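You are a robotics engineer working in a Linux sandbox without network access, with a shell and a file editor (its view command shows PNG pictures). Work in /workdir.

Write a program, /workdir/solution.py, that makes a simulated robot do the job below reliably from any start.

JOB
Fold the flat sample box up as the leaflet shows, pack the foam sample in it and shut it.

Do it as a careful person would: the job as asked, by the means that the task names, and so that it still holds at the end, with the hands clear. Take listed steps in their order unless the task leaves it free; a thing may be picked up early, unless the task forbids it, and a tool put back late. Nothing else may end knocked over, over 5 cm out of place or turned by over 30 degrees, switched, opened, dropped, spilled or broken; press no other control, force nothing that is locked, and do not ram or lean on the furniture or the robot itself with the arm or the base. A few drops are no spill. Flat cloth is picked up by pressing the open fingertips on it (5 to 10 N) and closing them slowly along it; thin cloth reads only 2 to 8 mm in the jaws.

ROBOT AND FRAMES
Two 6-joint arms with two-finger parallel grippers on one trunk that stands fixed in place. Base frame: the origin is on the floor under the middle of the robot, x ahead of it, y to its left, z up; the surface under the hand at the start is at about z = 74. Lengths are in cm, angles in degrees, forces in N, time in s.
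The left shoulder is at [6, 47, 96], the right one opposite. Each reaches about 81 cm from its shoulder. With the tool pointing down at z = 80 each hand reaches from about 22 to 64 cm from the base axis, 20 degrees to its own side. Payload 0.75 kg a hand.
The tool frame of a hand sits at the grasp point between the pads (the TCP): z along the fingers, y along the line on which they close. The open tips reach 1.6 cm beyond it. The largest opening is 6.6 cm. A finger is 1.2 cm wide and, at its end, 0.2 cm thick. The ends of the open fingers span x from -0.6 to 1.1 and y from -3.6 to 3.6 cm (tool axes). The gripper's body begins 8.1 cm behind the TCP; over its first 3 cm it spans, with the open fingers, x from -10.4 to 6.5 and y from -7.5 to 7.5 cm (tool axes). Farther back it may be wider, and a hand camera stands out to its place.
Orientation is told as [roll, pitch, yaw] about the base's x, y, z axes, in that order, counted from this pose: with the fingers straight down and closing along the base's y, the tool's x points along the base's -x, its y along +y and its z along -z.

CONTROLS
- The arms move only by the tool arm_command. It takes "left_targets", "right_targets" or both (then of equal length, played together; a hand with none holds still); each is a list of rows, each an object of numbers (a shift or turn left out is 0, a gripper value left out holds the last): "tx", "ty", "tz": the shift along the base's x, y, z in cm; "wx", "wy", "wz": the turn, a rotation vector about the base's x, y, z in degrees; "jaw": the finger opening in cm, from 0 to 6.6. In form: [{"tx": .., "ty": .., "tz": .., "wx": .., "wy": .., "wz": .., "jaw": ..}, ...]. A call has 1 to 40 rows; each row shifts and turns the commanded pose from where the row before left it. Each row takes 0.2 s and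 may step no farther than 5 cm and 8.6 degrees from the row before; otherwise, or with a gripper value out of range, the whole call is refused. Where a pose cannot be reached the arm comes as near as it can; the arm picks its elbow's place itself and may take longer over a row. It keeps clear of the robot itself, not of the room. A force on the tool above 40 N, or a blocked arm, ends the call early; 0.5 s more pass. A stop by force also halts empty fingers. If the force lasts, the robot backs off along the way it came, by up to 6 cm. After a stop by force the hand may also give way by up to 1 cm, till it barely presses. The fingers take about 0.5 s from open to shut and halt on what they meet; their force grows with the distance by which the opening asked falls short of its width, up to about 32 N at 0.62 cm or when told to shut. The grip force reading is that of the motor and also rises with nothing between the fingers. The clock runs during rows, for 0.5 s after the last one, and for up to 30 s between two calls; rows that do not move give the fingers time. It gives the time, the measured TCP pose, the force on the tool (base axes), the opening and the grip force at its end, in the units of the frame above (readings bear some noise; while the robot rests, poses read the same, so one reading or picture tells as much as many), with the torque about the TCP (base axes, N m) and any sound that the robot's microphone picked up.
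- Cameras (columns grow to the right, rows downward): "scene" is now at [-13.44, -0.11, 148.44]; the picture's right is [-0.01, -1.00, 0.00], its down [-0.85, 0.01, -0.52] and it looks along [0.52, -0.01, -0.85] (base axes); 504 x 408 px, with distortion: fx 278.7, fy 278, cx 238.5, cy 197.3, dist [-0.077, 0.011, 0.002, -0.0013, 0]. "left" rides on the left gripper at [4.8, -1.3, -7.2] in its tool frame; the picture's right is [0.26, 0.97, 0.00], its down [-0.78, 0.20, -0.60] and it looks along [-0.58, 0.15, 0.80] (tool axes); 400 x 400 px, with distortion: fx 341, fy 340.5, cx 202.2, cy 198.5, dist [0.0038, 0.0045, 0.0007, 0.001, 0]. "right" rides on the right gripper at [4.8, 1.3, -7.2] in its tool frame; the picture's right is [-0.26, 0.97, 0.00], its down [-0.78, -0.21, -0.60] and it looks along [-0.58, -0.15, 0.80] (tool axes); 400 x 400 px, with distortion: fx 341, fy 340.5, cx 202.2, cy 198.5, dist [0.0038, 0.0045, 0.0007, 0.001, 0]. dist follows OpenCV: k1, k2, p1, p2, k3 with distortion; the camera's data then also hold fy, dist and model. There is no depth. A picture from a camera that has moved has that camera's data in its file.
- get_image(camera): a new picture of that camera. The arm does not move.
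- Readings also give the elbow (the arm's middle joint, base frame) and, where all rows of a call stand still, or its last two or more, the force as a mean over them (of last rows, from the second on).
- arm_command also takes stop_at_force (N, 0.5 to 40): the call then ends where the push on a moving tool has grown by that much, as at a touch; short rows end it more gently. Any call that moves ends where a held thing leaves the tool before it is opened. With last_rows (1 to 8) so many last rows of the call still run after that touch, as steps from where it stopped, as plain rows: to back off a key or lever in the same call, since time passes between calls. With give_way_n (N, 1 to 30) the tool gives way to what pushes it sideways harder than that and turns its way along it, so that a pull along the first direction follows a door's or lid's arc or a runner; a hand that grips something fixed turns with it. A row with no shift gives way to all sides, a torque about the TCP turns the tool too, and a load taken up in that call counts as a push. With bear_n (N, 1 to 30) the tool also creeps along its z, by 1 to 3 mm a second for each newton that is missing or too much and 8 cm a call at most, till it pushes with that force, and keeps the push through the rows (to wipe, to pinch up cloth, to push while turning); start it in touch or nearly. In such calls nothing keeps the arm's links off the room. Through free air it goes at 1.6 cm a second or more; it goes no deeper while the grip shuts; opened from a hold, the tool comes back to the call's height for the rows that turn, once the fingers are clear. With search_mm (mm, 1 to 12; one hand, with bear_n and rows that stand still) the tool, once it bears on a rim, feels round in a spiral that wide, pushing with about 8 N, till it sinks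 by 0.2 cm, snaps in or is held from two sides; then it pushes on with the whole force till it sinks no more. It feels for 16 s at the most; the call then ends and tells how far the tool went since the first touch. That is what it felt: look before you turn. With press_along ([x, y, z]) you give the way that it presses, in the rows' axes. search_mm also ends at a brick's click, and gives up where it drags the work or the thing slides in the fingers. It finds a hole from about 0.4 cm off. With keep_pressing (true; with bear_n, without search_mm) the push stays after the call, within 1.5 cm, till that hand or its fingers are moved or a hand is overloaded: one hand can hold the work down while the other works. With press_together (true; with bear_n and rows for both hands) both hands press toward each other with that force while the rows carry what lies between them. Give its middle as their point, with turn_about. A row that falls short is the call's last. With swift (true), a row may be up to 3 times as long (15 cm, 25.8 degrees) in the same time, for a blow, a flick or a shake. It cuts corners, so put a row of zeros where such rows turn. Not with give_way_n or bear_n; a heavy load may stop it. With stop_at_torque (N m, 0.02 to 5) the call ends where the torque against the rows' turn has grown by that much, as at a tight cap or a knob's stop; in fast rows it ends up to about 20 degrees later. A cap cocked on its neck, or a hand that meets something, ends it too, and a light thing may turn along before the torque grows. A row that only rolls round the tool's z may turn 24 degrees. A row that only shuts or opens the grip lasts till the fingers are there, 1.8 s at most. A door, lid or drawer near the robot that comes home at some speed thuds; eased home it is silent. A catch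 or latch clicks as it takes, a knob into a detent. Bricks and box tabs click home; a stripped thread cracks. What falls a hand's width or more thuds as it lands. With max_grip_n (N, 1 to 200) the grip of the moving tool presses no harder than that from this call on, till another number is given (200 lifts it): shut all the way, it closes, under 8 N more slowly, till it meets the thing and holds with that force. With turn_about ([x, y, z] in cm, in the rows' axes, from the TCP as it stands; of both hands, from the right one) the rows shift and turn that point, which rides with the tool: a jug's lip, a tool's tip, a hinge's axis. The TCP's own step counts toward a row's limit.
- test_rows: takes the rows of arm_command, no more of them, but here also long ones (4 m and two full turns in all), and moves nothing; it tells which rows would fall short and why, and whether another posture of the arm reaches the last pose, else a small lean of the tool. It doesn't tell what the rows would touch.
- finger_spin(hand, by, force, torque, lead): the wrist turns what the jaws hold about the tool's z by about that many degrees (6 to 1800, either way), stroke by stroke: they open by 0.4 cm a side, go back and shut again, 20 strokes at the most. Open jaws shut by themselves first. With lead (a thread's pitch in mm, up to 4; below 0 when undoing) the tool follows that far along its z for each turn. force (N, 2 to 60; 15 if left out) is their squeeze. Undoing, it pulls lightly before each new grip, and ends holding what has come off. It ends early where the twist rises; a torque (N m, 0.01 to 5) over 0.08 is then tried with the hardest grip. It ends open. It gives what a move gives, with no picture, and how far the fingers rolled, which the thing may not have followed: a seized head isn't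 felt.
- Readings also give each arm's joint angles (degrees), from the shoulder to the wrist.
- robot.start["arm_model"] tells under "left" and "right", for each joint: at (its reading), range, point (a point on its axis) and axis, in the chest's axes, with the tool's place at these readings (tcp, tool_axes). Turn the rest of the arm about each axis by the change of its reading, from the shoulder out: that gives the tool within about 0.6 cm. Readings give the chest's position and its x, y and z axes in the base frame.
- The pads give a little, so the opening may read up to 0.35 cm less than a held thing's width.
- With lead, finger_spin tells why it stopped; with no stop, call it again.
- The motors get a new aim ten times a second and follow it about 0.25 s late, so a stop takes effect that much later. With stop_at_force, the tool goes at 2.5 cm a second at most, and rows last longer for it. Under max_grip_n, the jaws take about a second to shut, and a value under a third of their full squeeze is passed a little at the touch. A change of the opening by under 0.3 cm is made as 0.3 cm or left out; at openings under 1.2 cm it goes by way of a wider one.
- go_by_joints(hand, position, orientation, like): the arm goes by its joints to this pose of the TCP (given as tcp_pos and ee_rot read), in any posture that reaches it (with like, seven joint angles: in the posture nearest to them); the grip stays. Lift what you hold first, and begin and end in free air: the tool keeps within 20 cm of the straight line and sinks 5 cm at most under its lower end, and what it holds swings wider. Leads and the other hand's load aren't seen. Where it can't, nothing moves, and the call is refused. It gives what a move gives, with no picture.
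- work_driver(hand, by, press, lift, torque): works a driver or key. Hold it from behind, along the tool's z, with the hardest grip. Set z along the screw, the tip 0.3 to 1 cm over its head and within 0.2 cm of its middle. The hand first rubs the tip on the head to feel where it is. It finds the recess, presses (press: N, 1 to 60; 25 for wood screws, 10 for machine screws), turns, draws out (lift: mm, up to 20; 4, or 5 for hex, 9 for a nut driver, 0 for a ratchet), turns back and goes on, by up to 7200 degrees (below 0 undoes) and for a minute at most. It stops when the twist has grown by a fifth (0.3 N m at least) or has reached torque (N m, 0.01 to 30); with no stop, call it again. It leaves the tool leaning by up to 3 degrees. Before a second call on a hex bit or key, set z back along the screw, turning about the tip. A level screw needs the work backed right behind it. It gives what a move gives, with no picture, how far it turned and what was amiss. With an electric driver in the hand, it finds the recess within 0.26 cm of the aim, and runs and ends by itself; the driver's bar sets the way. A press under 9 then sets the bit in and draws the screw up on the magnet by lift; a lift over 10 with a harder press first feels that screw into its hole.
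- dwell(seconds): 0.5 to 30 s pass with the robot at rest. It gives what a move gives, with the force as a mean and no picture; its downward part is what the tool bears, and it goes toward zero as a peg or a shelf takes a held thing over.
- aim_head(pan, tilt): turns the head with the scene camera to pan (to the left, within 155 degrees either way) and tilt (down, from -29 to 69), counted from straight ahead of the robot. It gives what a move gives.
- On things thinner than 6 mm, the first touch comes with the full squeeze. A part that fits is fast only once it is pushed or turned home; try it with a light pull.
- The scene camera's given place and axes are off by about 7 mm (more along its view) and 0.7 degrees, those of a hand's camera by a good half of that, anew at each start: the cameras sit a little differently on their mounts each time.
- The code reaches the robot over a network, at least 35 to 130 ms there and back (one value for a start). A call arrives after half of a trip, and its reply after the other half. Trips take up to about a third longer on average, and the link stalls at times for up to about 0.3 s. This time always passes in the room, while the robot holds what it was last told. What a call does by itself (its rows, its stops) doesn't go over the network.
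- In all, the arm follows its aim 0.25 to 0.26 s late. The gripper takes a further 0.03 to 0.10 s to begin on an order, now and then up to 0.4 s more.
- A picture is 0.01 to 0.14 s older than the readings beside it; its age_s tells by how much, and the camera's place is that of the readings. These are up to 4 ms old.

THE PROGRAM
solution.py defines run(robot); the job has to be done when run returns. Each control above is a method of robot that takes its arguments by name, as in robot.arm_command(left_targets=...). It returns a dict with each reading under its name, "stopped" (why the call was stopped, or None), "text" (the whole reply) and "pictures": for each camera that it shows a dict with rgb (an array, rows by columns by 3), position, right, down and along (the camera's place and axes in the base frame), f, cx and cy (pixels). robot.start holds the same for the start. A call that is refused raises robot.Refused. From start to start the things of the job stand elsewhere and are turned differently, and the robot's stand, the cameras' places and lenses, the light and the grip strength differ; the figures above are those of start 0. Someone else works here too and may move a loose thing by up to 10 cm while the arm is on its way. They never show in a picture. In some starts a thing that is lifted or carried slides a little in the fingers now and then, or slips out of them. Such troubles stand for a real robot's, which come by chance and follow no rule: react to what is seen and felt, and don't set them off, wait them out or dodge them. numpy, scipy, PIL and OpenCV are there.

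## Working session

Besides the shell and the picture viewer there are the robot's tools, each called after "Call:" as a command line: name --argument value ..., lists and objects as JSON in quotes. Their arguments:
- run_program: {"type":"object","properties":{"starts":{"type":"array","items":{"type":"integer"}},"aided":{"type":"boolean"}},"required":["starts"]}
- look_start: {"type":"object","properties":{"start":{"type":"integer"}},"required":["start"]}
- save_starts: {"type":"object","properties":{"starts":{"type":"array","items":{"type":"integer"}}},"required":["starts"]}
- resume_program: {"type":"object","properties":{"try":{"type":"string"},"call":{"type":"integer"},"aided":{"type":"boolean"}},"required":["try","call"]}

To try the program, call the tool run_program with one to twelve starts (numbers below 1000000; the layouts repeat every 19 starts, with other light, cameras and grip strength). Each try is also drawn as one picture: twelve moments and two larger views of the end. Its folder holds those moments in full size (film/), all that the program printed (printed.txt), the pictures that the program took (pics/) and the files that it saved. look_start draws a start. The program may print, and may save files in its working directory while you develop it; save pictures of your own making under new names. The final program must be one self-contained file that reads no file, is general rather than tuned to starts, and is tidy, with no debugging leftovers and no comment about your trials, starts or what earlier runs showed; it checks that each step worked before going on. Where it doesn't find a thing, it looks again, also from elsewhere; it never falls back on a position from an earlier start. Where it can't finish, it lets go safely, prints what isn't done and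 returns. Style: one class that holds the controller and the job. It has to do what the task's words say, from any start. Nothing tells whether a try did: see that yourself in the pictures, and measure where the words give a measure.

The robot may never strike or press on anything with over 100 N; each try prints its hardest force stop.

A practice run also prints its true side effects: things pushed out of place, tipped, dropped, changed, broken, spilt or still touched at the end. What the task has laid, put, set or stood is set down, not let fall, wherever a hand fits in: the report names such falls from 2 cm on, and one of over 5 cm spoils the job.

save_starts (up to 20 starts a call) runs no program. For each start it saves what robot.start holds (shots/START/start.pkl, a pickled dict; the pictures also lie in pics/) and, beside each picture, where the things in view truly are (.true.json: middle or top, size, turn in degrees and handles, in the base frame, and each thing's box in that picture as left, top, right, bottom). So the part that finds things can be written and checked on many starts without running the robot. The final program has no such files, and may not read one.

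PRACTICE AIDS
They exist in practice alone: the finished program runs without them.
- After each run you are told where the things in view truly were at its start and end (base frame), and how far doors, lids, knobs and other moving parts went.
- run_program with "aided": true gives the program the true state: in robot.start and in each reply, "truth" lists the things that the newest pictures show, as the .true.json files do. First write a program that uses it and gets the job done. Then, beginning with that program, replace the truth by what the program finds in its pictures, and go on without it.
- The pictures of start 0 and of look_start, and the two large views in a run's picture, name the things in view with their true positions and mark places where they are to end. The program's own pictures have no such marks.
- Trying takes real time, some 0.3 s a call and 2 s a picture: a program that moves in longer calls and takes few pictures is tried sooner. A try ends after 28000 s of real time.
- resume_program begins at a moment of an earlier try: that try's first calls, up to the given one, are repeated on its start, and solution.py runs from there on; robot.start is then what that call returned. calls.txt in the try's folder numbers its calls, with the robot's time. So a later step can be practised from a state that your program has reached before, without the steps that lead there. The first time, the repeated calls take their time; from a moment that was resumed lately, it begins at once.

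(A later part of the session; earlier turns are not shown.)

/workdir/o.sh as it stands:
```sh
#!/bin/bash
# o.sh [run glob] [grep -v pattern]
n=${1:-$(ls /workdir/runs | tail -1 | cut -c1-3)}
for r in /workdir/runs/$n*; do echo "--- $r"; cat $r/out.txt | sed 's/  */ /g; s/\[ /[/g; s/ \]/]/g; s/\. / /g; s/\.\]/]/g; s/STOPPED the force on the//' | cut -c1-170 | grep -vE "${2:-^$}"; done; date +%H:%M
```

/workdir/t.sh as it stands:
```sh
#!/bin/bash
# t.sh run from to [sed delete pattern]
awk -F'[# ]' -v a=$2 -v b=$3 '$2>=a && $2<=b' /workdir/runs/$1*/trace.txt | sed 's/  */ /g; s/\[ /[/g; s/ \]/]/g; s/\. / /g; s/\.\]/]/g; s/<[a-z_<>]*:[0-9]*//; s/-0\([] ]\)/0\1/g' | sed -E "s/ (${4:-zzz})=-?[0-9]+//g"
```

```bash
cd /workdir && cat o2.sh; sed -n '/== fold_front /,$p' runs/089_start211/out.txt | cut -c1-150 | head -120
```

```text
#!/bin/bash
# o2.sh run glob: only the looks with free folds, and the events
./o.sh "$1" '^ #[0-9]+ look [0-9]+/[0-9]+ \[[^]]*\]( err\[[^]]*\])?( [a-z]+=-?0\(-?[0-9]+\))*$|^  ?to |arranged|^ foam' | sed -E 's/ err\[[^]]*\]//; s/ cpu=[0-9]+//' | awk '{k=$1$2} k!=p||$2!="look"{print} {p=k}' | cut -c1-130
== fold_front call 423 t=873 cpu=70
 #424 look 428/2 [36.5  0.  -1.6] err[-0.5 -0.1 -0.4] front=3(-0) inner=-3(-0) nfe=92(47)
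 drag to [37.5 -5.  14. ]
 #426 look 399/10 [36.5  0.1 -1.6] err[-0.5 -0.1 -0.5] nfe=92(47)
 #436 look 371/2 [37.6 -4.9 13.3] err[-0.6 -0.1 -0.9] front=7(0) inner=-9(-0)
 arranged front 7s
 #437 look 407/2 [37.7 -4.9 13.3] err[-0.6 -0.1 -0.8] inner=-9(-0) ffe=89(88) fbe=92 nfe=92 nbe=88
 #439 look 265/20 [37.7 -4.9 13.5] err[-0.6 -0.1 -0.7] inner=-9(-0)
 #443 look 274/15 [37.4 -5.  12.9] err[-0.6 -0.1 -0.8] inner=-9(-0) nfe=92(46)
 #453 look 281/11 [37.3 -5.  12.8] err[-0.7 -0.1 -0.8] front=10(-0) top=0(20) inner=0(-1)
  LET GO <run_path>.Stuck: the front wall did not come up
== fold_front2 call 457 t=950 cpu=82
 #458 look 402/3 [37.3 -5.1 12.8] err[-0.7 -0.1 -0.6] front=7(-0) top=0(20) inner=8(-1)
 drag to [40.6  0.  11. ]
 #461 look 198/9 [37.4 -5.1 13. ] err[-0.6 -0.1 -0.7] top=0(20) inner=8(-1)
 #471 look 383/12 [40.6  0.1 10.4] err[-0.6 -0.  -0.6] front=5(0) top=0(20) inner=15(-1) nfe=92(46)
 arranged front 5s
 #472 look 394/12 [40.6  0.1 10.4] err[-0.6 -0.  -0.5] top=0(20) inner=15(-1) ffe=88 fbe=92(88) nfe=46(46) nbe=88
 drag to [35.6 11.8 -8. ]
 #474 look 305/11 [40.6  0.1 10.5] err[-0.6 -0.1 -0.6] top=0(20) inner=15(-1)
 #484 look 457/1 [35.3 11.9 -8.2] err[-0.5 -0.2 -0.5] ffe=89 fbe=88(88) nfe=48 nbe=92(88)
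 arranged ('near front ear', 2) 3s
 #486 look 389/17 [35.4 11.9 -8.1] err[-0.5 -0.2 -0.4] top=0(20) inner=15(-1)
 #493 look 383/29 [35.4 11.8 -8.1] err[-0.5 -0.2 -0.4] top=0(20) inner=15(-1)
 #503 look 466/0 [35.4 11.7 -8.2] err[-0.6 -0.2 -0.7] ffe=90 fbe=88(88) nfe=86 nbe=91(88)
 drag to [40.6  0.  11. ]
 #505 look 396/3 [35.3 11.8 -8.1] err[-0.6 -0.2 -0.5] top=0(20) inner=15(-1)
 #512 look 391/10 [40.2 -0.1 11.2] err[-0.5 -0.1 -0.7] front=4(0) top=0(20) inner=17(-1)
 arranged front 7s
 #514 look 271/24 [40.2 -0.1 11.4] err[-0.5 -0.1 -0.4] top=0(20) inner=17(-1)
 #517 look 292/18 [40.  -0.2 11. ] err[-0.6 -0.1 -0.6] top=0(20) inner=17(-1)
 #527 look 285/15 [39.7 -0.3 11.1] err[-0.6 -0.1 -0.6] front=40(36) top=0(22) inner=16(1)
 #539 look 295/9 [39.9 -0.1 11.7] err[-0.5 -0.1 -0.3] top=90(74) inner=90(106)
 #544 heard click, click
 #550 look 377/7 [39.9 -0.1 11.6] err[-0.6 -0.1 -0.6] front=90(90) inner=89(86)
 SABOTAGE near back ear 5
 #551 look 408/8 [39.8 -0.1 11.4] err[-0.7 -0.1 -0.8] nbe=91
 drag to [38.1 -5.  37. ]
 #553 look 283/28 [40.  -0.1 11.9] err[-0.5 -0.1 -0.2]
 #560 look 363/0 [38.1 -5.2 36.9] err[-0.6 -0.2 -0.7] nbe=89
 arranged 2 3s
 #562 look 331/5 [38.1 -5.2 37. ] err[-0.6 -0.2 -0.6]
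sabotage failed the left hand has no room
  LET GO <run_path>.Stuck: the left hand has no room
== prepare_lid call 570 t=1214 cpu=107
 #571 look 362/0 [39.2 -4.7 37.4] err[-0.7 -0.2 -0.2] back=4 lid=-5(0) fw=0(1) nw=-0
 drag to [35.   2.5 -1. ]
 #573 look 357/11 [39.2 -4.7 37.3] err[-0.7 -0.2 -0.4]
 #580 look 393/0 [34.9  2.3 -0.7] err[-0.6 -0.3 -0.1] back=5(-0) lid=-5(0) fw=1(1) nw=4(1)
 arranged lid 3s
 #581 look 396/0 [34.9  2.2 -0.8] err[-0.6 -0.4 -0.1] fbe=84(87) nbe=89(88)
 #583 look 342/1 [34.9  2.2 -0.6] err[-0.6 -0.4 -0. ]
 #604 look 280/41 [35.   2.1 -1.4] err[-0.6 -0.4 -0.7] back=22(22) lid=32(33) fw=-1(1) nw=-1(1)
 #604 look 280/41 [35.   2.1 -1.4] err[-0.6 -0.4 -0.6] back=23(22) lid=31(33) fw=22(1) nw=-1(1)
 #604 look 246/69 [35.   2.1 -1.2] err[-0.6 -0.4 -0.4] back=27(22) lid=22(33) fw=44(1) nw=30(1)
 #604 look 327/54 [35.   2.1 -1.4] err[-0.6 -0.4 -0.6] back=19(22) lid=35(33) fw=81(1) nw=3(1)
 #604 look 338/47 [35.   2.1 -1.5] err[-0.6 -0.4 -0.7] back=19(22) lid=35(33) fw=99(1) nw=4(1)
 #615 look 327/39 [35.   2.2 -1.3] err[-0.6 -0.4 -0.7] back=21(19) lid=28(30) fw=105(1) nw=93(91)
 #622 look 355/45 [35.   2.2 -1.6] err[-0.6 -0.4 -0.8] back=7(10) lid=27(24) flap=63(66) fw=93(0) nw=93(91)
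 #622 look 258/64 [35.   2.2 -1.3] err[-0.6 -0.4 -0.6] back=20(10) lid=42(24) flap=-13(66) fw=22(0) nw=30(91)
 #622 look 296/58 [35.   2.2 -1.4] err[-0.6 -0.4 -0.6] back=16(10) lid=36(24) flap=28(66) fw=44(0) nw=43(91)
 #622 look 357/29 [35.   2.3 -1.5] err[-0.6 -0.4 -0.7] back=6(10) lid=28(24) flap=62(66) fw=80(0) nw=93(91)
 #636 look 325/72 [34.8  2.3 -1.1] err[-0.6 -0.3 -0.5] back=12(12) lid=30(30) flap=11(14) fw=73(0) nw=93(91)
 #636 look 280/46 [34.8  2.2 -1.1] err[-0.6 -0.4 -0.5] back=17(12) lid=29(30) flap=-27(14) fw=22(0) nw=51(91)
 #636 look 275/55 [34.9  2.3 -0.7] err[-0.5 -0.4 -0.1] back=13(12) lid=28(30) flap=12(14) fw=6(0) nw=44(91)
 #636 look 322/77 [34.8  2.3 -1. ] err[-0.6 -0.3 -0.4] back=15(12) lid=26(30) flap=17(14) fw=66(0) nw=93(91)
 #636 look 296/101 [34.8  2.3 -1.1] err[-0.6 -0.3 -0.5] back=12(12) lid=30(30) flap=85(14) fw=100(0) nw=93(91)
  LET GO <run_path>.Stuck: the back wall does not come up
== prepare_lid2 call 639 t=1415 cpu=130
 #640 look 412/32 [34.8  2.2 -1.4] err[-0.6 -0.4 -0.7] back=12(12) lid=29(30) flap=11(14) fw=93(0) nw=93(91)
 arranged lid 0s
 #641 look 413/31 [34.8  2.2 -1.4] err[-0.6 -0.4 -0.8] fbe=83(88) fw=93(0) nbe=89(88)
 #643 look 350/31 [34.8  2.2 -1.4] err[-0.6 -0.4 -0.7] fw=93(0)
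 #653 look 364/34 [35.1  2.2 -1.6] err[-0.4 -0.4 -0.7] back=10(13) lid=27(23) flap=63(67) fw=94(0) nw=93(91)
 #657 look 469/31 [35.   2.1 -1.8] err[-0.6 -0.4 -0.5] back=9(12) lid=26(24) flap=63(67) fw=103(0) nw=93(91)
== pack_foam call 657 t=1459 cpu=135
 #658 look 468/33 [35.   2.1 -1.9] err[-0.6 -0.4 -0.6] back=9(12) lid=27(24) fw=103(0)
 arranged 20 0s
 carry foam [ 29.6 -34.7 179.6]
 #676 look 468/32 [35.   2.1 -1.9] err[-0.6 -0.4 -0.6] back=9(12) lid=27(24) fw=103(0)
  to [35.   3.  -2.6]
== shut_lid call 676 t=1495 cpu=137
 #677 look 469/33 [35.   2.1 -1.9] err[-0.6 -0.4 -0.6] back=9(12) lid=27(24) flap=63(67) fw=103(0)
 arranged shut 0s
 #679 look 457/41 [35.   2.1 -1.8] err[-0.6 -0.4 -0.6] fw=103(0)
 #686 look 348/43 [35.3  1.4 -2.9] err[-0.4 -0.4 -0.5] back=73 lid=43(39) flap=71(67) fw=103(0)
 #686 look 194/53 [35.2  1.3 -3.4] err[-0.5 -0.5 -0.9] back=72 lid=30(39) flap=22(67) fw=103(0)
 #686 look 349/42 [35.3  1.4 -2.9] err[-0.4 -0.5 -0.5] back=72 lid=44(39) flap=58(67) fw=103(0)
 #686 look 347/42 [35.3  1.4 -2.9] err[-0.4 -0.5 -0.5] back=72 lid=44(39) flap=71(67) fw=103(0)
 #686 look 347/41 [35.3  1.4 -2.9] err[-0.4 -0.4 -0.5] back=72 lid=44(39) flap=73(67) fw=103(0)
 #688 look 180/49 [35.3  1.5 -2.9] err[-0.4 -0.3 -0.5] back=87 lid=69(64) flap=55(67) fw=103(0)
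 #688 look 136/132 [ 37.1  -1.9 -51. ] err[  1.4  -3.7 -48.6] back=69 lid=70(64) flap=32(67) fw=103(0)
 #688 look 111/164 [ 34.5   1.5 -51.1] err[ -1.2  -0.4 -48.7] back=60 lid=40(64) flap=44(67) fw=103(0)
 #688 look 137/130 [35.2 -0.8 -4.8] err[-0.5 -2.7 -2.3] back=85 lid=67(64) flap=86(67) fw=103(0)
 #688 look 178/49 [35.3  1.5 -3.1] err[-0.4 -0.4 -0.7] back=87 lid=69(64) flap=56(67) fw=103(0)
 #698 look 199/24 [35.1  0.3 -4.1] err[-0.4 -0.4 -0.2] back=85 lid=88(84) flap=92 fw=103(-1)
 #698 look 116/174 [ 37.1   0.5 -41.2] err[  1.7  -0.2 -37.3] back=53 lid=42(84) flap=22 fw=103(-1)
 #698 look 61/135 [ 37.5  -3.4 -35.9] err[  2.1  -4.  -32. ] back=84 lid=72(84) flap=42 fw=103(-1)
 #698 look 215/41 [35.1  0.2 -4.3] err[-0.4 -0.4 -0.4] back=84 lid=88(84) flap=77 fw=103(-1)
 #698 look 200/24 [35.1  0.3 -4.1] err[-0.4 -0.4 -0.2] back=85 lid=88(84) flap=99 fw=103(-1)
 #705 look 252/32 [35.  -0.7 -4.1] back=84 lid=90 flap=75
 #705 look 86/191 [ 38.4  -1.8 -52. ] back=18 lid=19 flap=22
 #705 look 156/63 [35.  -0.4 -4.1] back=87 lid=86 flap=46
 #705 look 253/30 [35.  -0.6 -4.1] back=84 lid=90 flap=70
  LET GO <run_path>.Stuck: the lid does not stay shut
== shut_lid2 call 705 t=1578 cpu=152
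 #706 look 251/33 [35.  -0.6 -4.1] back=84 lid=90 flap=70
 #706 look 184/46 [34.9 -0.7 -4.7] back=86 lid=27 flap=16
 #706 look 184/40 [35.  -0.7 -4.4] back=84 lid=51 flap=44
 #706 look 252/34 [35.  -0.6 -4.1] back=84 lid=90 flap=72
 #706 look 252/33 [35.  -0.6 -4.1] back=84 lid=90 flap=75
 arranged press 0s
 #712 look 250/33 [35.  -0.7 -3.9] back=84 lid=90 flap=73
 #712 look 178/51 [35.  -0.7 -4.5] back=88 lid=26 flap=22
 #712 look 184/43 [35.  -0.7 -4.3] back=83 lid=51 flap=44
 #712 look 253/33 [35.  -0.7 -3.9] back=84 lid=90 flap=71
 #712 look 253/32 [35.  -0.7 -4. ] back=84 lid=90 flap=75
  LET GO <run_path>.Stuck: the lid does not stay shut
== shut_lid3 call 712 t=1605 cpu=161
 #713 look 251/33 [35.  -0.7 -3.9] back=84 lid=90 flap=71
```

```bash
cd /workdir && f(){ sed -E 's/ err\[[^]]*\]//; s/ cpu=[0-9]+//; s/<run_path>.Stuck: //' | awk '{k=$1$2} k!=p||$2!="look"{print} {p=k}' | cut -c1-140; }; sed -n '/== prepare_lid /,$p' runs/089_start65/out.txt | f | grep -v '^ #[0-9]* look [0-9/]* \[[^]]*\]$' | head -70; echo ======79; sed -n '/== shut_lid /,$p' runs/089_start79/out.txt | f; echo =====57;  sed -n '/== shut_lid /,$p' runs/089_start57/out.txt | f; grep -h -A0 -E "SABOTAGE|sabotage" runs/089_*/out.txt | cut -c1-60 | tr '\n' ';'
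```

```text
== prepare_lid call 577 t=1024
 #578 look 424/1 [37.4  1.7 10.1] back=3(0) lid=-3(-0) fw=0(1) nbe=89(46) nw=9(10)
  foam [ 62.8 -36.2 -48. ] true [ 62.1 -35.4 134. ]
 drag to [38.8  0.  15. ]
 #585 look 411/10 [37.4  1.7 10. ] nbe=89(46)
 #592 look 398/4 [38.7  0.1 15.2] back=3(-0) lid=-3(0) fw=0(1) nbe=89(46) nw=9(10)
  foam [ 62.8 -36.2 -48. ] true [ 62.1 -35.4 134. ]
 arranged lid 3s
 #598 look 420/0 [38.7  0.1 15.2] fbe=79(84) nbe=48(46)
  foam [ 62.9 -36.1 -46.5] true [ 62.1 -35.4 134. ]
 arranged ('near back ear', 2) 0s
 #633 look 424/1 [38.7  0.3 15.7] fbe=96(92) nbe=86(87)
  foam [ 62.8 -36.2 -47.6] true [ 62.1 -35.4 134. ]
 arranged lid 1s
 #639 look 423/1 [38.7  0.3 15.7] fbe=96(92) nbe=86(87)
  foam [ 62.8 -36.2 -47.3] true [ 62.1 -35.4 134. ]
 #670 look 363/45 [39.1  0.4 14.7] back=30(28) lid=31(33) fw=1(1) nw=8(10)
 #675 look 443/26 [39.1  0.4 14.8] back=31(28) lid=30(33) fw=1(1) nw=7(10)
  foam [ 62.8 -36.2 -48. ] true [ 62.1 -35.4 134. ]
 drag to [40.  -1.2 31. ]
 #693 look 372/13 [39.8 -1.1 30.9] back=32(27) lid=28(33) fw=0(1) nw=4(10)
  foam [ 62.8 -36.2 -47.3] true [ 62.1 -35.4 134. ]
 arranged lid 3s
 #716 look 414/12 [39.6 -1.2 31.8] back=29(27) lid=30(33) fw=87(89) nw=7(10)
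 #727 look 395/18 [39.6 -1.2 32. ] back=28(28) lid=34(34) fw=86(89) nw=96(91)
 #731 look 482/5 [39.5 -1.1 32.1] back=29(28) lid=33(34) fw=87(89) nw=94(91)
  foam None true [ 62.1 -35.4 134. ]
 drag to [36.2  5.2 11. ]
 #751 look 515/26 [36.1  5.  11.1] back=27(27) lid=33(33) fw=85(89) nw=95(91)
  foam [ 62.8 -36.2 -46.5] true [ 62.1 -35.4 134. ]
 arranged lid 2s
 #774 look 423/42 [36.6  5.5 11.4] back=5(6) lid=29(30) flap=63(65) fw=85(89) nw=92(91)
 #779 look 549/21 [36.3  5.5 11.1] back=-0(4) lid=33(28) flap=61(65) fw=85(89) nw=95(91)
  foam [ 62.8 -36.2 -47.3] true [ 62.1 -35.4 134. ]
== pack_foam call 784 t=1413
 #785 look 546/22 [36.3  5.5 11.1] back=-1(4) lid=33(28)
  foam None true [ 62.1 -35.4 134. ]
  LET GO the foam is not to be seen
== pack_foam2 call 794 t=1421
 #795 look 544/22 [36.3  5.5 11. ] back=-1(4) lid=34(28)
  foam [ 62.8 -36.2 -46.5] true [ 62.1 -35.4 134. ]
 arranged 20 0s
 carry foam [ 62.8 -36.2 -46.5]
  LET GO the foam has slipped from the jaws
== pack_foam3 call 813 t=1453
 #814 look 542/22 [36.3  5.4 11. ] back=-1(4) lid=34(28)
  foam [ 62.6 -36.2 133.5] true [ 61.3 -35.4 134. ]
 drag to [40.   1.7  3. ]
 #825 look 538/20 [40.2  1.8  3.2] back=0(4) lid=32(28)
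  foam [ 62.2 -36.4 -46.9] true [ 61.3 -35.4 134. ]
 arranged 20 2s
 carry foam [ 62.2 -36.4 -46.9]
 #847 look 538/20 [40.2  1.8  3.2] back=0(4) lid=32(28)
  foam [ 61.2 -36.4 132.8] true [ 59.8 -35.7 134. ]
  to [ 61.2 -36.4 132.8]
  LET GO the foam does not lie in the box
== pack_foam4 call 847 t=1517
 #848 look 539/20 [40.2  1.8  3.2] back=0(4) lid=32(28)
  foam [ 61.2 -36.4 132.8] true [ 59.8 -35.7 134. ]
 arranged 20 0s
 carry foam [ 61.2 -36.4 132.8]
 #868 look 539/20 [40.2  1.8  3.2] back=0(4) lid=32(28)
  to [ 57.5 -35.8 -47.3]
  LET GO the foam does not lie in the box
== pack_foam5 call 868 t=1556
end 868 1555.9
#868 final [40.7  1.7  2.9] front=90 top=88 inner=91 back=4 lid=28 flap=65 fbe=91 fw=89 nw=91
======79
== shut_lid call 730 t=1644
 #731 look 482/20 [35.1  2.8 -1.6] back=2(2) lid=26(25) flap=60(64)
 arranged shut 0s
 #733 look 465/28 [35.1  2.8 -1.5]
 #743 look 297/26 [35.3  2.6 -1.4] back=86(89) lid=43(38) flap=60(64)
 #745 look 172/40 [35.4  2.6 -1.9] back=87(91) lid=69(64) flap=50(64)
 #755 look 194/41 [35.1  1.3 -1.7] back=87(89) lid=86(83) flap=92(94)
 #762 look 271/23 [34.7  0.4 -1.7] back=84(88) lid=84 flap=86(86)
  LET GO the lid does not stay shut
== shut_lid2 call 762 t=1732
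 #763 look 255/14 [34.6  0.4 -1.6] back=84(88) lid=99 flap=78(86)
 arranged press 0s
 #769 look 314/13 [34.6  0.4 -1.6] back=83(88) lid=96 flap=75(86)
end 769 1753.5
#769 final  top=94 inner=85 back=88 flap=86 fbe=90
=====57
== shut_lid call 557 t=1261
 #558 look 573/1 [36.5  1.8  2.8] back=2(6) lid=32(27) flap=60(64)
 arranged shut 0s
 #560 look 563/5 [36.5  1.8  2.8]
 #567 look 365/64 [37.1  1.6  2.3] back=81(84) lid=43(36) flap=58(64)
 #569 look 32/111 [ 48.   -5.  -10.2] back=85(57) lid=85(45) flap=52(67)
 #570 look 35/101 [ 48.1  -5.2 -11.4] back=86(57) lid=84(45) flap=50(67)
  LET GO the box does not look as it should
== shut_lid2 call 574 t=1317
 #575 look 94/64 [40.5  6.1 43.3] back=88 lid=28(32) flap=59(66)
 arranged shut 0s
 #577 look 485/9 [37.  -5.3 -2.2]
 #585 look 373/33 [37.3 -5.2 -2.4] back=87(86) lid=40(39) flap=61(66)
 #587 look 210/38 [37.3 -5.2 -2.3] back=90(90) lid=63(62) flap=58(66)
 #597 look 222/19 [37.1 -6.1 -4.2] back=85(87) lid=87(85) flap=76(92)
 #604 look 331/6 [36.9 -6.5 -4.1] back=85 lid=98(94) flap=88(86)
end 604 1391.2
#604 final  top=95 inner=84 lid=94 flap=86 ns=90 nw=90
 SABOTAGE far front ear 45;--;#430 sabotaged [37.  -0.7 -1. ] ffe=70 fbe=88 nfe=89 nw=12;--; SABOTAGE far back ear 45;--;#503 sabotaged [36.5 -0.7 -0.6] front=90 top=91 inner=88 ffe;--; SABOTAGE near front ear 5;--;#423 sabotaged [37.   0.1 -1.3] ffe=88 fbe=88 nfe=47 nw=1;--; SABOTAGE near back ear 5;--;sabotage failed the left hand has no room;--; SABOTAGE near front ear 5;--;#303 sabotaged [38.2 11.4  6.6] fs=86 fbe=87 ns=87 nbe=88 nw;--; SABOTAGE near back ear 5;--;sabotage failed the left hand has no room;--; SABOTAGE far front ear 5;--;#369 sabotaged [36.3 -7.9 10. ] ffe=50 ns=88 nfe=88 nw=7;--; SABOTAGE far back ear 5;--;#482 sabotaged [36.5  2.3 -0.3] front=90 top=91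 inner=88 fbe;--; SABOTAGE near front ear 5;--;sabotage failed a move ended early: stopped in row 10 (left ;--; SABOTAGE near back ear 5;--;#577 sabotaged [38.   1.5  9.9] front=90 top=91 inner=89 fbe;--; SABOTAGE far front ear 45;--;#410 sabotaged [31.6  6.2  0.8] fs=89 fbe=87 ns=87 nbe=89;--; SABOTAGE far back ear 45;--;#550 sabotaged  top=95 inner=85 fbe=68 nw=9;
```

```bash
cd /workdir && cat > /tmp/lf.py <<'EOF'
import pickle,numpy as np,cv2,sys
L=[l for l in pickle.load(open('runs/089_start79/log.pkl','rb')) if l['view']['name']=='scene']
out=[]
for l in L:
    rgb=l['view']['rgb'].astype(float); g=rgb.min(2)
    m=(g[60:150]>0.8*np.percentile(g[60:150],99)); 
    ys,xs=np.nonzero(m); out.append((l['n'],int(np.percentile(xs,3))))
p=None
for n,x in out:
    if p is None or abs(x-p)>3: print((n,x),end=' ')
    p=x
EOF
python3 /tmp/lf.py; echo; grep -n -E "==|SABOT|drag|carry|STOPP|heard" runs/089_start79/out.txt | cut -d: -f2- | sed -E 's/ cpu=[0-9]+//' | tr '\n' ';' | tr -s ' ' | cut -c1-1500; echo; ./t.sh 089_start65 795 868 'front|top|inner|back|lid|flap|fbe|fw|nw' | cut -c1-135 | grep -v travel | head -42
```

```text
(4, 161) (707, 167) (711, 161) (730, 146) 
== get_ready call 0 t=0;== raise_sides call 41 t=101; carry foam [ 33. -19. 19.5]; drag to [29.4 2.5 13.5]; carry foam [ 52.8 -25.2 90.4]; drag to [ 37.5 -13.8 7. ]; drag to [28.1 2.5 5. ]; drag to [ 32.5 -15. 2. ]; carry foam [ 58.6 -37.5 90.8]; drag to [ 39.4 -20. 47. ];== fold_ears call 243 t=534; drag to [32.5 1.5 4. ]; drag to [32.5 1.5 4. ]; drag to [31.2 2.5 -4. ]; drag to [35.6 4. 0. ]; drag to [35.6 4. 0. ]; SABOTAGE far front ear 45; drag to [31.2 6.2 -8. ];== fold_front call 410 t=920; drag to [35. 9.2 -4. ]; drag to [35. 9.2 -4. ]; drag to [31.2 6.2 -8. ]; drag to [35. 9.2 -4. ]; #517 heard click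, click; SABOTAGE far back ear 45; drag to [33.8 2.5 5. ];== prepare_lid call 550 t=1221; drag to [36.3 2.6 5.4]; drag to [33.8 2.5 5. ]; drag to [36.1 2.6 5.1]; drag to [36.9 9.2 19. ]; drag to [36.2 1.8 4. ];== pack_foam call 711 t=1608; carry foam [ 61.4 -37.6 45.8];== shut_lid call 730 t=1644;== shut_lid2 call 762 t=1732;

#804 reach:1467 r:[16.1 -47 4.4] miss[0.1 0.1 -0.1] j6.59 [36.8 5.4 10.9] ffe=90
#805 settle:374 r:[16.1 -46.9 4.2] miss[0.1 0 0.1] j6.59 [36.8 5.4 10.9] ffe=90
#806 settle:374 r:[16.2 -46.8 4.3] miss[0.1 -0.1 0.1] j6.59 [36.8 5.4 10.9] ffe=90
#807 settle:374 r:[16 -46.9 4] miss[0.2 0.1 0.4] j6.59 [36.8 5.4 10.9] ffe=90
#808 reach:1467 r:[17 -47 2.9] miss[-0.8 0 -2.1] j6.55 [36.8 5.4 10.9] ffe=90
#809 reach:1467 r:[16.8 -47.2 1.6] miss[-0.6 0.2 -0.8] j5.28 [36.8 5.4 10.9] ffe=90
#811 carry_foam:1490 r:[16 -46.7 7.3] miss[0.3 -0.2 0.3] j1.08 [36.8 5.4 10.9] ffe=90
#812 let_go:1945 r:[16.2 -44.7 14] miss[0.1 0 0.4] j6.58 [36.8 5.4 10.9] ffe=90
#817 pinch:1191 l:[9.6 -0.7 2.1] miss[0.1 -0.2 0.2] j3.99 [36.8 5.4 11] fs=89 ffe=90 ns=89
#818 settle:374 l:[9.6 -1 2.3] miss[0 0.1 0] j3.99 [36.8 5.4 11] fs=89 ffe=90 ns=89
#819 pinch:1193 l:[9.7 -1 2.3] miss[-0.1 0.1 0] j0.08 [36.8 5.4 11] fs=89 ffe=90 ns=89
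#820 drag:1381 l:[12.3 -6.6 2.4] miss[0.1 0 -0.1] j0.08 [40.4 1.7 2.9] fs=89 ffe=90 ns=89
#821 drag:1382 l:[12.7 -6.6 2.4] miss[-0.2 0 -0.1] j0.08 [40.7 1.7 2.9] fs=89 ffe=90 ns=89
#822 lift_off:1199 l:[9.8 -1 9.1] miss[-0.1 0.1 0.2] j3.0 [40.7 1.7 2.9] fs=89 ffe=90 ns=89
#829 reach:1467 r:[19.9 -39.3 6.1] miss[0 -0.1 0.1] j6.58 [40.7 1.7 2.9] fs=89 ffe=90
#831 reach:1467 r:[17.5 -40.1 4.2] miss[0.2 0 0.2] j6.58 [40.7 1.7 2.9] fs=89 ffe=90
#832 settle:374 r:[17.4 -40.1 4.1] miss[0.4 0 0.3] j6.58 [40.7 1.7 2.9] fs=89 ffe=90
#833 settle:374 r:[17.8 -40.1 4.5] miss[-0.1 0 -0.1] j6.58 [40.7 1.7 2.9] fs=89 ffe=90
#834 settle:374 r:[17.5 -40.3 4] miss[0.3 0.2 0.3] j6.58 [40.7 1.7 2.9] fs=89 ffe=90
#835 reach:1467 r:[18.3 -40.1 2.2] miss[-0.6 -0.1 -1.4] j6.54 [40.7 1.7 2.9] fs=89 ffe=90
#836 reach:1467 r:[18.4 -40 2.1] miss[-0.7 -0.1 -1.3] j6.05 [40.7 1.7 2.9] fs=89 ffe=90
#838 carry_foam:1490 r:[17 -40 6.3] miss[0.8 -0.1 1.2] j3.28 [40.7 1.7 2.9] fs=89 ffe=90
#839 carry_foam:1493 r:[0.2 0.6 7.6] miss[-0.2 0 0] j0.0 [40.7 1.7 2.9] fs=89 ffe=90 ns=89
#840 reach:1467 r:[0.2 0.7 1.2] miss[-0.2 -0.1 -0.2] j0.0 [40.7 1.7 2.9] fs=89 ffe=90 ns=89
#841 settle:374 r:[-0.1 0.4 0.7] miss[0.1 0.2 0.2] j0.0 [40.7 1.7 2.9] fs=89 ffe=90 ns=89
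#842 settle:374 r:[0 0.7 1] miss[0 -0.1 0] j0.0 [40.7 1.7 2.9] fs=89 ffe=90 ns=89
#843 reach:1467 r:[0.1 0.7 1] miss[-0.1 -0.1 -0.1] j6.57 [40.7 1.7 2.9] fs=89 ffe=90 ns=89
#844 reach:1467 r:[-0.1 0.7 8.7] miss[0.2 0 0.4] j6.57 [40.7 1.7 2.9] fs=89 ffe=90 ns=89
#852 reach:1467 r:[16.8 -40.4 4.6] miss[-0.1 -0.1 -0.3] j6.57 [40.7 1.7 2.9] fs=89 ffe=90
#853 settle:374 r:[16.7 -40.4 4.3] miss[0.1 -0.1 0.1] j6.57 [40.7 1.7 2.9] fs=89 ffe=90
#854 settle:374 r:[16.7 -40.6 4.2] miss[0 0.1 0.1] j6.57 [40.7 1.7 2.9] fs=89 ffe=90
#855 settle:374 r:[16.7 -40.6 4.3] miss[0 0.1 0] j6.57 [40.7 1.7 2.9] fs=89 ffe=90
#856 reach:1467 r:[17.3 -40.4 2.1] miss[-0.5 -0.1 -1.4] j6.55 [40.7 1.7 2.9] fs=89 ffe=90
#857 reach:1467 r:[17.5 -40.3 2] miss[-0.8 -0.2 -1.3] j5.57 [40.7 1.7 2.9] fs=89 ffe=90
#859 carry_foam:1490 r:[15.7 -40.5 6] miss[1 0.1 1.6] j2.77 [40.7 1.7 2.9] fs=89 ffe=90
#860 carry_foam:1493 r:[-0.3 0.6 7.7] miss[0.3 0 -0.1] j0.0 [40.7 1.7 2.9] fs=89 ffe=90 ns=89
#861 reach:1467 r:[0.1 0.4 0.8] miss[-0.1 0.2 0.1] j0.0 [40.7 1.7 2.9] fs=89 ffe=90 ns=89
#862 settle:374 r:[0.1 0.4 0.8] miss[-0.1 0.1 0.1] j0.0 [40.7 1.7 2.9] fs=89 ffe=90 ns=89
#863 settle:374 r:[-0.1 0.6 0.9] miss[0.1 0 0] j0.0 [40.7 1.7 2.9] fs=89 ffe=90 ns=89
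#864 reach:1467 r:[-0.1 0.6 0.8] miss[0.1 0 0.1] j6.59 [40.7 1.7 2.9] fs=89 ffe=90 ns=89
#865 reach:1467 r:[0 0.9 9.4] miss[0 -0.3 -0.2] j6.59 [40.7 1.7 2.9] fs=89 ffe=90 ns=89
```

```bash
cd /workdir && python3 - <<'EOF'
import pickle,numpy as np,cv2
L=pickle.load(open('runs/089_start65/log.pkl','rb'))
t=[]
for l in L:
    if l['n']>=795 and l['view']['name']=='right':
        im=cv2.resize(l['view']['rgb'][...,::-1].copy(),(250,250)); cv2.putText(im,str(l['n']),(3,14),0,.5,(0,255,255),1); t.append(im)
t=(t+[t[0]*0]*5)[:5]
row1=np.hstack(t)
s=[l for l in L if l['n']==795][0]['view']['rgb'][...,::-1]
L2=[l for l in pickle.load(open('runs/089_start79/log.pkl','rb')) if l['view']['name']=='scene' and 711<=l['n']<=730]
print([l['n'] for l in L2])
c=[s]+[l['view']['rgb'][...,::-1] for l in (L2[0],L2[-2],L2[-1])]
row2=np.hstack([cv2.resize(x[30:230,110:420].copy(),(312,200)) for x in c])
row2=np.pad(row2,((0,0),(0,2),(0,0)))
cv2.imwrite('/tmp/a.png',np.vstack([row1,row2]))
EOF
./t.sh 089_start79 711 730 'front|top|inner|back|lid|flap|fbe|fw|nw|ffe|fs|ns' | cut -c1-90 | head -16
```

```text
[711, 712, 714, 730]
#713 travel:461 r:[21.5 -41.6 7.9] miss[0.1 0.1 0.2] j6.61 [36.9 1.9 5.4]
#716 reach:1467 r:[21.7 -42.3 4.4] miss[-0.2 -0.1 -0.1] j6.61 [36.9 1.9 5.4]
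#717 settle:374 r:[21.4 -42.4 4] miss[0.1 0 0.4] j6.61 [36.9 1.9 5.4]
#718 settle:374 r:[21.3 -42.4 4.3] miss[0.2 0 0] j6.61 [36.9 1.9 5.4]
#719 settle:374 r:[21.7 -42.4 4.6] miss[-0.2 0 -0.3] j6.61 [36.9 1.9 5.4]
#720 reach:1467 r:[21.9 -42.3 1.3] miss[-0.4 -0.1 -0.6] j6.61 [36.9 1.9 5.4]
#721 reach:1467 r:[21.3 -42.4 0.6] miss[0.2 0 0.2] j5.37 [36.9 1.9 5.4]
#723 carry_foam:1490 r:[21.5 -42.6 7.3] miss[0 0.2 0.3] j4.0 [36.9 1.9 5.4]
#724 carry_foam:1493 r:[0 0.5 7.7] miss[0 0.1 -0.1] j4.0 [35.6 2.9 -1.4]
#725 reach:1467 r:[0 0.7 1.1] miss[0 -0.1 -0.1] j4.0 [35.6 2.9 -1.4]
#726 settle:374 r:[0 0.6 1] miss[0 -0.1 -0.1] j4.0 [35.6 2.9 -1.4]
#727 reach:1467 r:[0 0.5 0.6] miss[0 0.1 0.3] j6.58 [35.6 2.9 -1.4]
#728 reach:1467 r:[0 0.4 8.9] miss[0 0.2 0.2] j6.58 [35.6 2.9 -1.4]
#729 travel:461 r:[-9.2 -41.1 28.7] miss[0 -0.2 -0.3] j6.58
```

View /tmp/a.png

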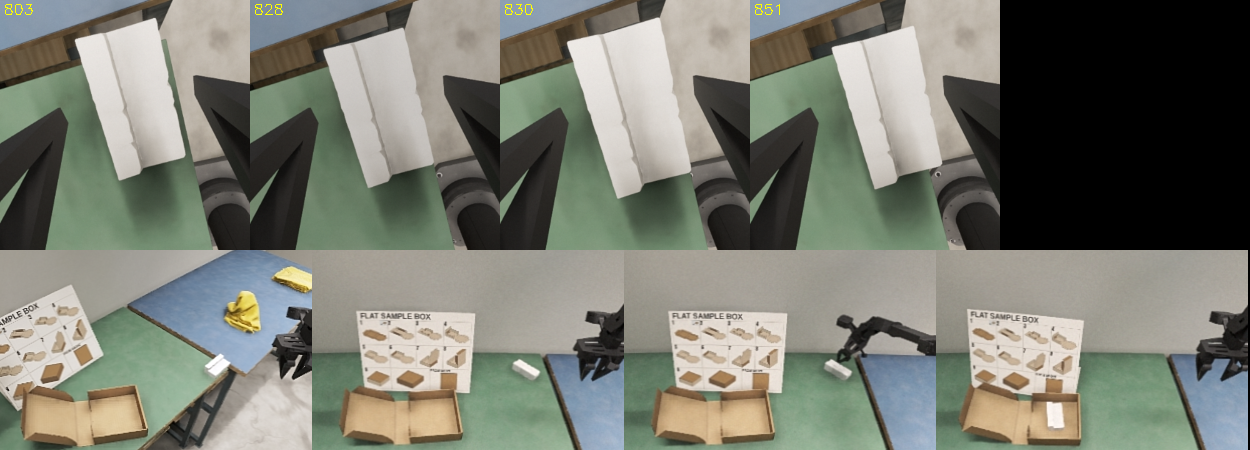

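```bash
cd /workdir && ls && wc -l src/*.py && cat mk.sh && cat dev/ed.py && cat src/a_head.py
```

```text
__pycache__
dev
mk.sh
o.sh
o2.sh
pics
runs
shots
solution.py
src
start0
t.sh
v.sh
   203 src/a_head.py
   259 src/b_arm.py
   466 src/c_eye.py
   578 src/d_hand.py
   463 src/e_job.py
     4 src/z_run.py
  1973 total
#!/bin/bash
# mk.sh [checkpoint paths under runs, without .pkl, comma separated] [experiment]
cd /workdir; R=""
if [ -n "$1" ] && [ "$1" != "-" ]; then for c in ${1//,/ }; do R="$R'$(ls /workdir/runs/$c.pkl)',"; done; fi
(cat src/[a-y]_*.py; echo "RESUME=[$R]"; cat dev/harness.py; if [ -n "$2" ]; then cat dev/$2.py; fi) > solution.py
python3 -m py_compile solution.py
import re
A,B,C,D,E=['/workdir/src/'+n+'.py' for n in ('a_head','b_arm','c_eye','d_hand','e_job')]
def sub(f,a,b,c=1):
    s=open(f).read(); assert s.count(a)>=1,(f,a); open(f,'w').write(s.replace(a,b) if c==0 else s.replace(a,b,c))
def func(f,name,new):
    s=open(f).read()
    m=re.search(r'\n(    @staticmethod\n)?    def '+name+r'\(.*?(?=\n\n    (def |@|# -----)|\n\n\n|\n?\Z)',s,re.S); assert m,name
    open(f,'w').write(s[:m.start()]+('\n'+new.strip('\n') if new else '')+s[m.end()+(0 if new else 1):])
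"""Folds the flat sample box as its leaflet shows, packs the foam sample in it and shuts it.

Lengths are in cm and angles in degrees. Poses are 4 x 4 matrices. The box's frame lies on the
table under the middle of its floor, with y toward the lid and x toward the far side wall.
"""
import itertools
import re

import cv2
import numpy as np
from scipy.ndimage import distance_transform_edt, map_coordinates
from scipy.optimize import least_squares
from scipy.spatial.transform import Rotation

HANDS = ('left', 'right')
SIGN = {'left': 1, 'right': -1}
OTHER = {'left': 'right', 'right': 'left'}
TABLE = 74.0
OPEN = 6.6
CARD = 0.16

# The arms: play in each joint, and sag for each cm by which the hand's weight levers on it.
PLAY = np.array([0.16, 1.2, 0.4, 0.22, 0.22, 0.19])
SAG = np.array([0.0, 0.028, 0.013, 0.06, 0.017, 0.0])
# The middle of a fingertip's edge, and balls (x, y, z, radius) round the gripper's body, in tool axes.
TIP = np.array([0.3, 0.0, 1.6])
BODY = np.array([(0, -5.2, -9.6, 2.7), (0, -1.8, -9.6, 2.7), (0, 1.8, -9.6, 2.7), (0, 5.2, -9.6, 2.7),
                 (5.2, 0, -7.8, 2.2), (-7.8, 0, -11.5, 3.0), (-4, 0, -12.5, 2.5),
                 (0, 0, -13.5, 3.5), (0, 0, -17, 3.5), (0, 0, -20, 3.6)])
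# The front edge and the top of the robot's own platform.
PLATFORM = (17.0, 83.5)
# The table's depth and width, the leaflet's width and height, and the foam's length, width and
# height with the height of its base and the width of its ridge.
TABLE_TOP = (61, 122)
LEAFLET = (42, 27)
FOAM = (11.0, 5.6, 3.4, 2.0, 1.8)
# The colours of the card, the table and all grey things under white light.
COLOURS = np.array([(1.14, 1, 0.755), (0.77, 1, 0.81), (1, 1, 1)])
# The points of a plan view of the table.
PLAN = np.dstack(np.meshgrid(np.arange(0, 100, 0.5), np.arange(-70, 85, 0.5), [TABLE], indexing='ij'))

# The cut of the card. For each panel: its parent, a point on its crease, the direction in which
# it leads away from that crease, and its outline, all as the card lies flat.
PANELS = {
    'floor': (None, (0, 0), (0, 1), [(-9.62, -9.05), (9.62, -9.05), (9.62, 8.85), (-9.62, 8.85)]),
    'front': ('floor', (0, -9.05), (0, -1), [(-9.65, -14.3), (9.65, -14.3), (9.65, -9.05), (-9.65, -9.05)]),
    'top': ('front', (0, -14.3), (0, -1), [(-9.38, -14.8), (9.38, -14.8), (9.38, -14.3), (-9.38, -14.3)]),
    'inner': ('top', (0, -14.8), (0, -1), [(-9.07, -19.85), (9.07, -19.85), (9.38, -14.8), (-9.38, -14.8)]),
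    'back': ('floor', (0, 8.85), (0, 1), [(-9.6, 8.85), (9.6, 8.85), (9.6, 14.0), (-9.6, 14.0)]),
    'lid': ('back', (0, 14.0), (0, 1), [(-9.25, 14.0), (9.25, 14.0), (9.25, 31.15), (-9.25, 31.15)]),
    'flap': ('lid', (0, 31.15), (0, 1), [(-8.85, 31.15), (8.85, 31.15), (7.65, 35.58), (-7.65, 35.58)]),
}
for _end, _s in (('far', 1), ('near', -1)):
    for _name, _parent, _at, _way, _outline in (
            ('side', 'floor', (9.62, 0), (1, 0), [(9.62, -8.85), (14.78, -8.85), (14.78, 8.62), (9.62, 8.62)]),
            ('front ear', f'{_end} side', (12, -8.85), (0, -1),
             [(9.81, -14.9), (13.62, -14.9), (14.64, -12.88), (14.64, -8.85), (9.81, -8.85)]),
            ('back ear', f'{_end} side', (12, 8.62), (0, 1),
             [(9.81, 8.62), (14.64, 8.62), (14.64, 12.2), (13.64, 14.23), (9.81, 14.23)]),
            ('wing', 'lid', (9.25, 22), (1, 0), [(9.25, 14.42), (9.9, 14.5), (10.81, 14.95), (12.17, 16.41),
                                                 (13.74, 19.27), (13.74, 28.88), (9.25, 30.65)])):
        PANELS[f'{_end} {_name}'] = (_parent, (_s * _at[0], _at[1]), (_s * _way[0], _way[1]),
                                     [(_s * x, y) for x, y in _outline[::_s]])
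NAMES = list(PANELS)
SIDES, WINGS = ('far side', 'near side'), ('far wing', 'near wing')
EARS = ('near back ear', 'far back ear', 'near front ear', 'far front ear')
# The width of a side, and the angle from which a finger can sweep it up.
SIDE, AJAR = 5.16, 8
# Where along the front wall the right hand lifts it and where it tucks the inner wall in, and how low it grips it then.
LIFT, PINCH, GRIP = -3.0, 4.5, 1.4
# How the back wall and the lid stand, once bent, while the wings are rolled in.
AIRY = {'back': 36, 'lid': 33}
# The ranges in which these folds are looked for while the lid is being shut.
LID = {'back': (0, 100), 'lid': (-15, 100), 'flap': (0, 110)}
# The place (x, y, yaw) at which both arms reach the box best.
BENCH = np.array([36.0, 2.0, 3.0])
# Room (cm, or thirds of a joint's degrees) with which the box is left where it is, and beyond which more is no better.
ENOUGH, AMPLE = 2.0, 3.5


def unit(v):
    v = np.asarray(v, float)
    return v / np.linalg.norm(v, axis=-1, keepdims=True)


def pose(at=(0, 0, 0), turn=(0, 0, 0)):
    """The pose with this place and this rotation vector."""
    T = np.eye(4)
    T[:3, :3] = cv2.Rodrigues(np.radians(np.asarray(turn, float)))[0]
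    T[:3, 3] = at
    return T


def level(place):
    """The pose on the table at (x, y, yaw)."""
    return pose((*place[:2], TABLE), (0, 0, place[2]))


def place_of(T):
    return np.r_[T[:2, 3], np.degrees(np.arctan2(T[1, 0], T[0, 0]))]


def apart(place, other):
    """How far two places are apart, with ten degrees counted as 4 cm."""
    return np.linalg.norm((place - other) * (1, 1, 0.4))


def inverse(T):
    return np.linalg.inv(T)


def carry(T, points):
    return np.asarray(points, float) @ T[:3, :3].T + T[:3, 3]


def turn_of(R):
    return Rotation.from_matrix(R[..., :3, :3]).as_rotvec(degrees=True)


def spin(axis, angles):
    """Rotation matrices about the y (1) or z (2) axis."""
    c, s = np.cos(np.radians(angles)), np.sin(np.radians(angles))
    i, j = (axis + 1) % 3, (axis + 2) % 3
    R = np.zeros(np.shape(angles) + (3, 3))
    R[..., axis, axis] = 1
    R[..., i, i], R[..., j, j], R[..., i, j], R[..., j, i] = c, c, -s, s
    return R


def sin(a):
    return np.sin(np.radians(a))


def cos(a):
    return np.cos(np.radians(a))


def heading(a):
    """The direction at this angle in a crease's frame."""
    return np.array([cos(a), 0, sin(a)])


def within(frame, way):
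    return [(frame @ T, jaw) for T, jaw in way]


def rectangle(length, width):
    return np.array([(-1, -1), (1, -1), (1, 1), (-1, 1)]) * (length, width) / 2


def climb(score, x, steps, levels):
    """The best score near x and where it is, found along each axis in turn with ever shorter steps."""
    x = np.array(x, float)
    best = score(x)
    for moves in np.diag(steps) / 2.0 ** np.arange(levels)[:, None, None]:
        for _ in range(4):
            before = best
            for move in moves:
                for step in (move, -move):
                    start = best
                    while (value := score(x + step)) > best:
                        best, x = value, x + step
                    if best > start:
                        break
            if best == before:
                break
    return best, x


class Stuck(Exception):
    """A step could not be carried out."""


class BoxPacker:
    """The controller of the two arms, their eyes and the job."""

    def __init__(self, robot):
        self.robot = robot
        self.links, self.limits = {}, {}
        self.q, self.aim, self.slack, self.bias, self.goal = {}, {}, {}, {}, {}
        self.jaw = dict.fromkeys(HANDS, OPEN)
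        # For the hands that bear on something: by how many degrees the shoulder is aimed too low.
        self.pressing = {}
        self.carrying = set()
        self.flip = dict.fromkeys(HANDS, 0)
        # Corrections: for each camera its turn and shift on its mount, for each arm its joints' offsets.
        self.mount = {name: np.zeros(6) for name in HANDS + ('scene',)}
        self.offset = {h: np.zeros(6) for h in HANDS}
        self.sightings, self.backdrop, self.hues = [], {}, {}
        self.box = None
        self.fold = dict.fromkeys(NAMES, 0.0)
        # The folds that are being worked on, with the range in which each is looked for; how often each was bent.
        self.free, self.bends = {}, dict.fromkeys(NAMES, 0)
        self.table = self.leaflet = self.foam = None
        # Where the box lay when the present step went wrong, and the grips by which it would not slide.
        self.mishaps, self.bad_grips = [], []
        self.head, self.clicks, self.packed = None, 0, False
        self.reading = robot.start
        for h in HANDS:
            self.measure_arm(h, robot.start)
            self.restart_arm(h)
        self.cut_edges()
```

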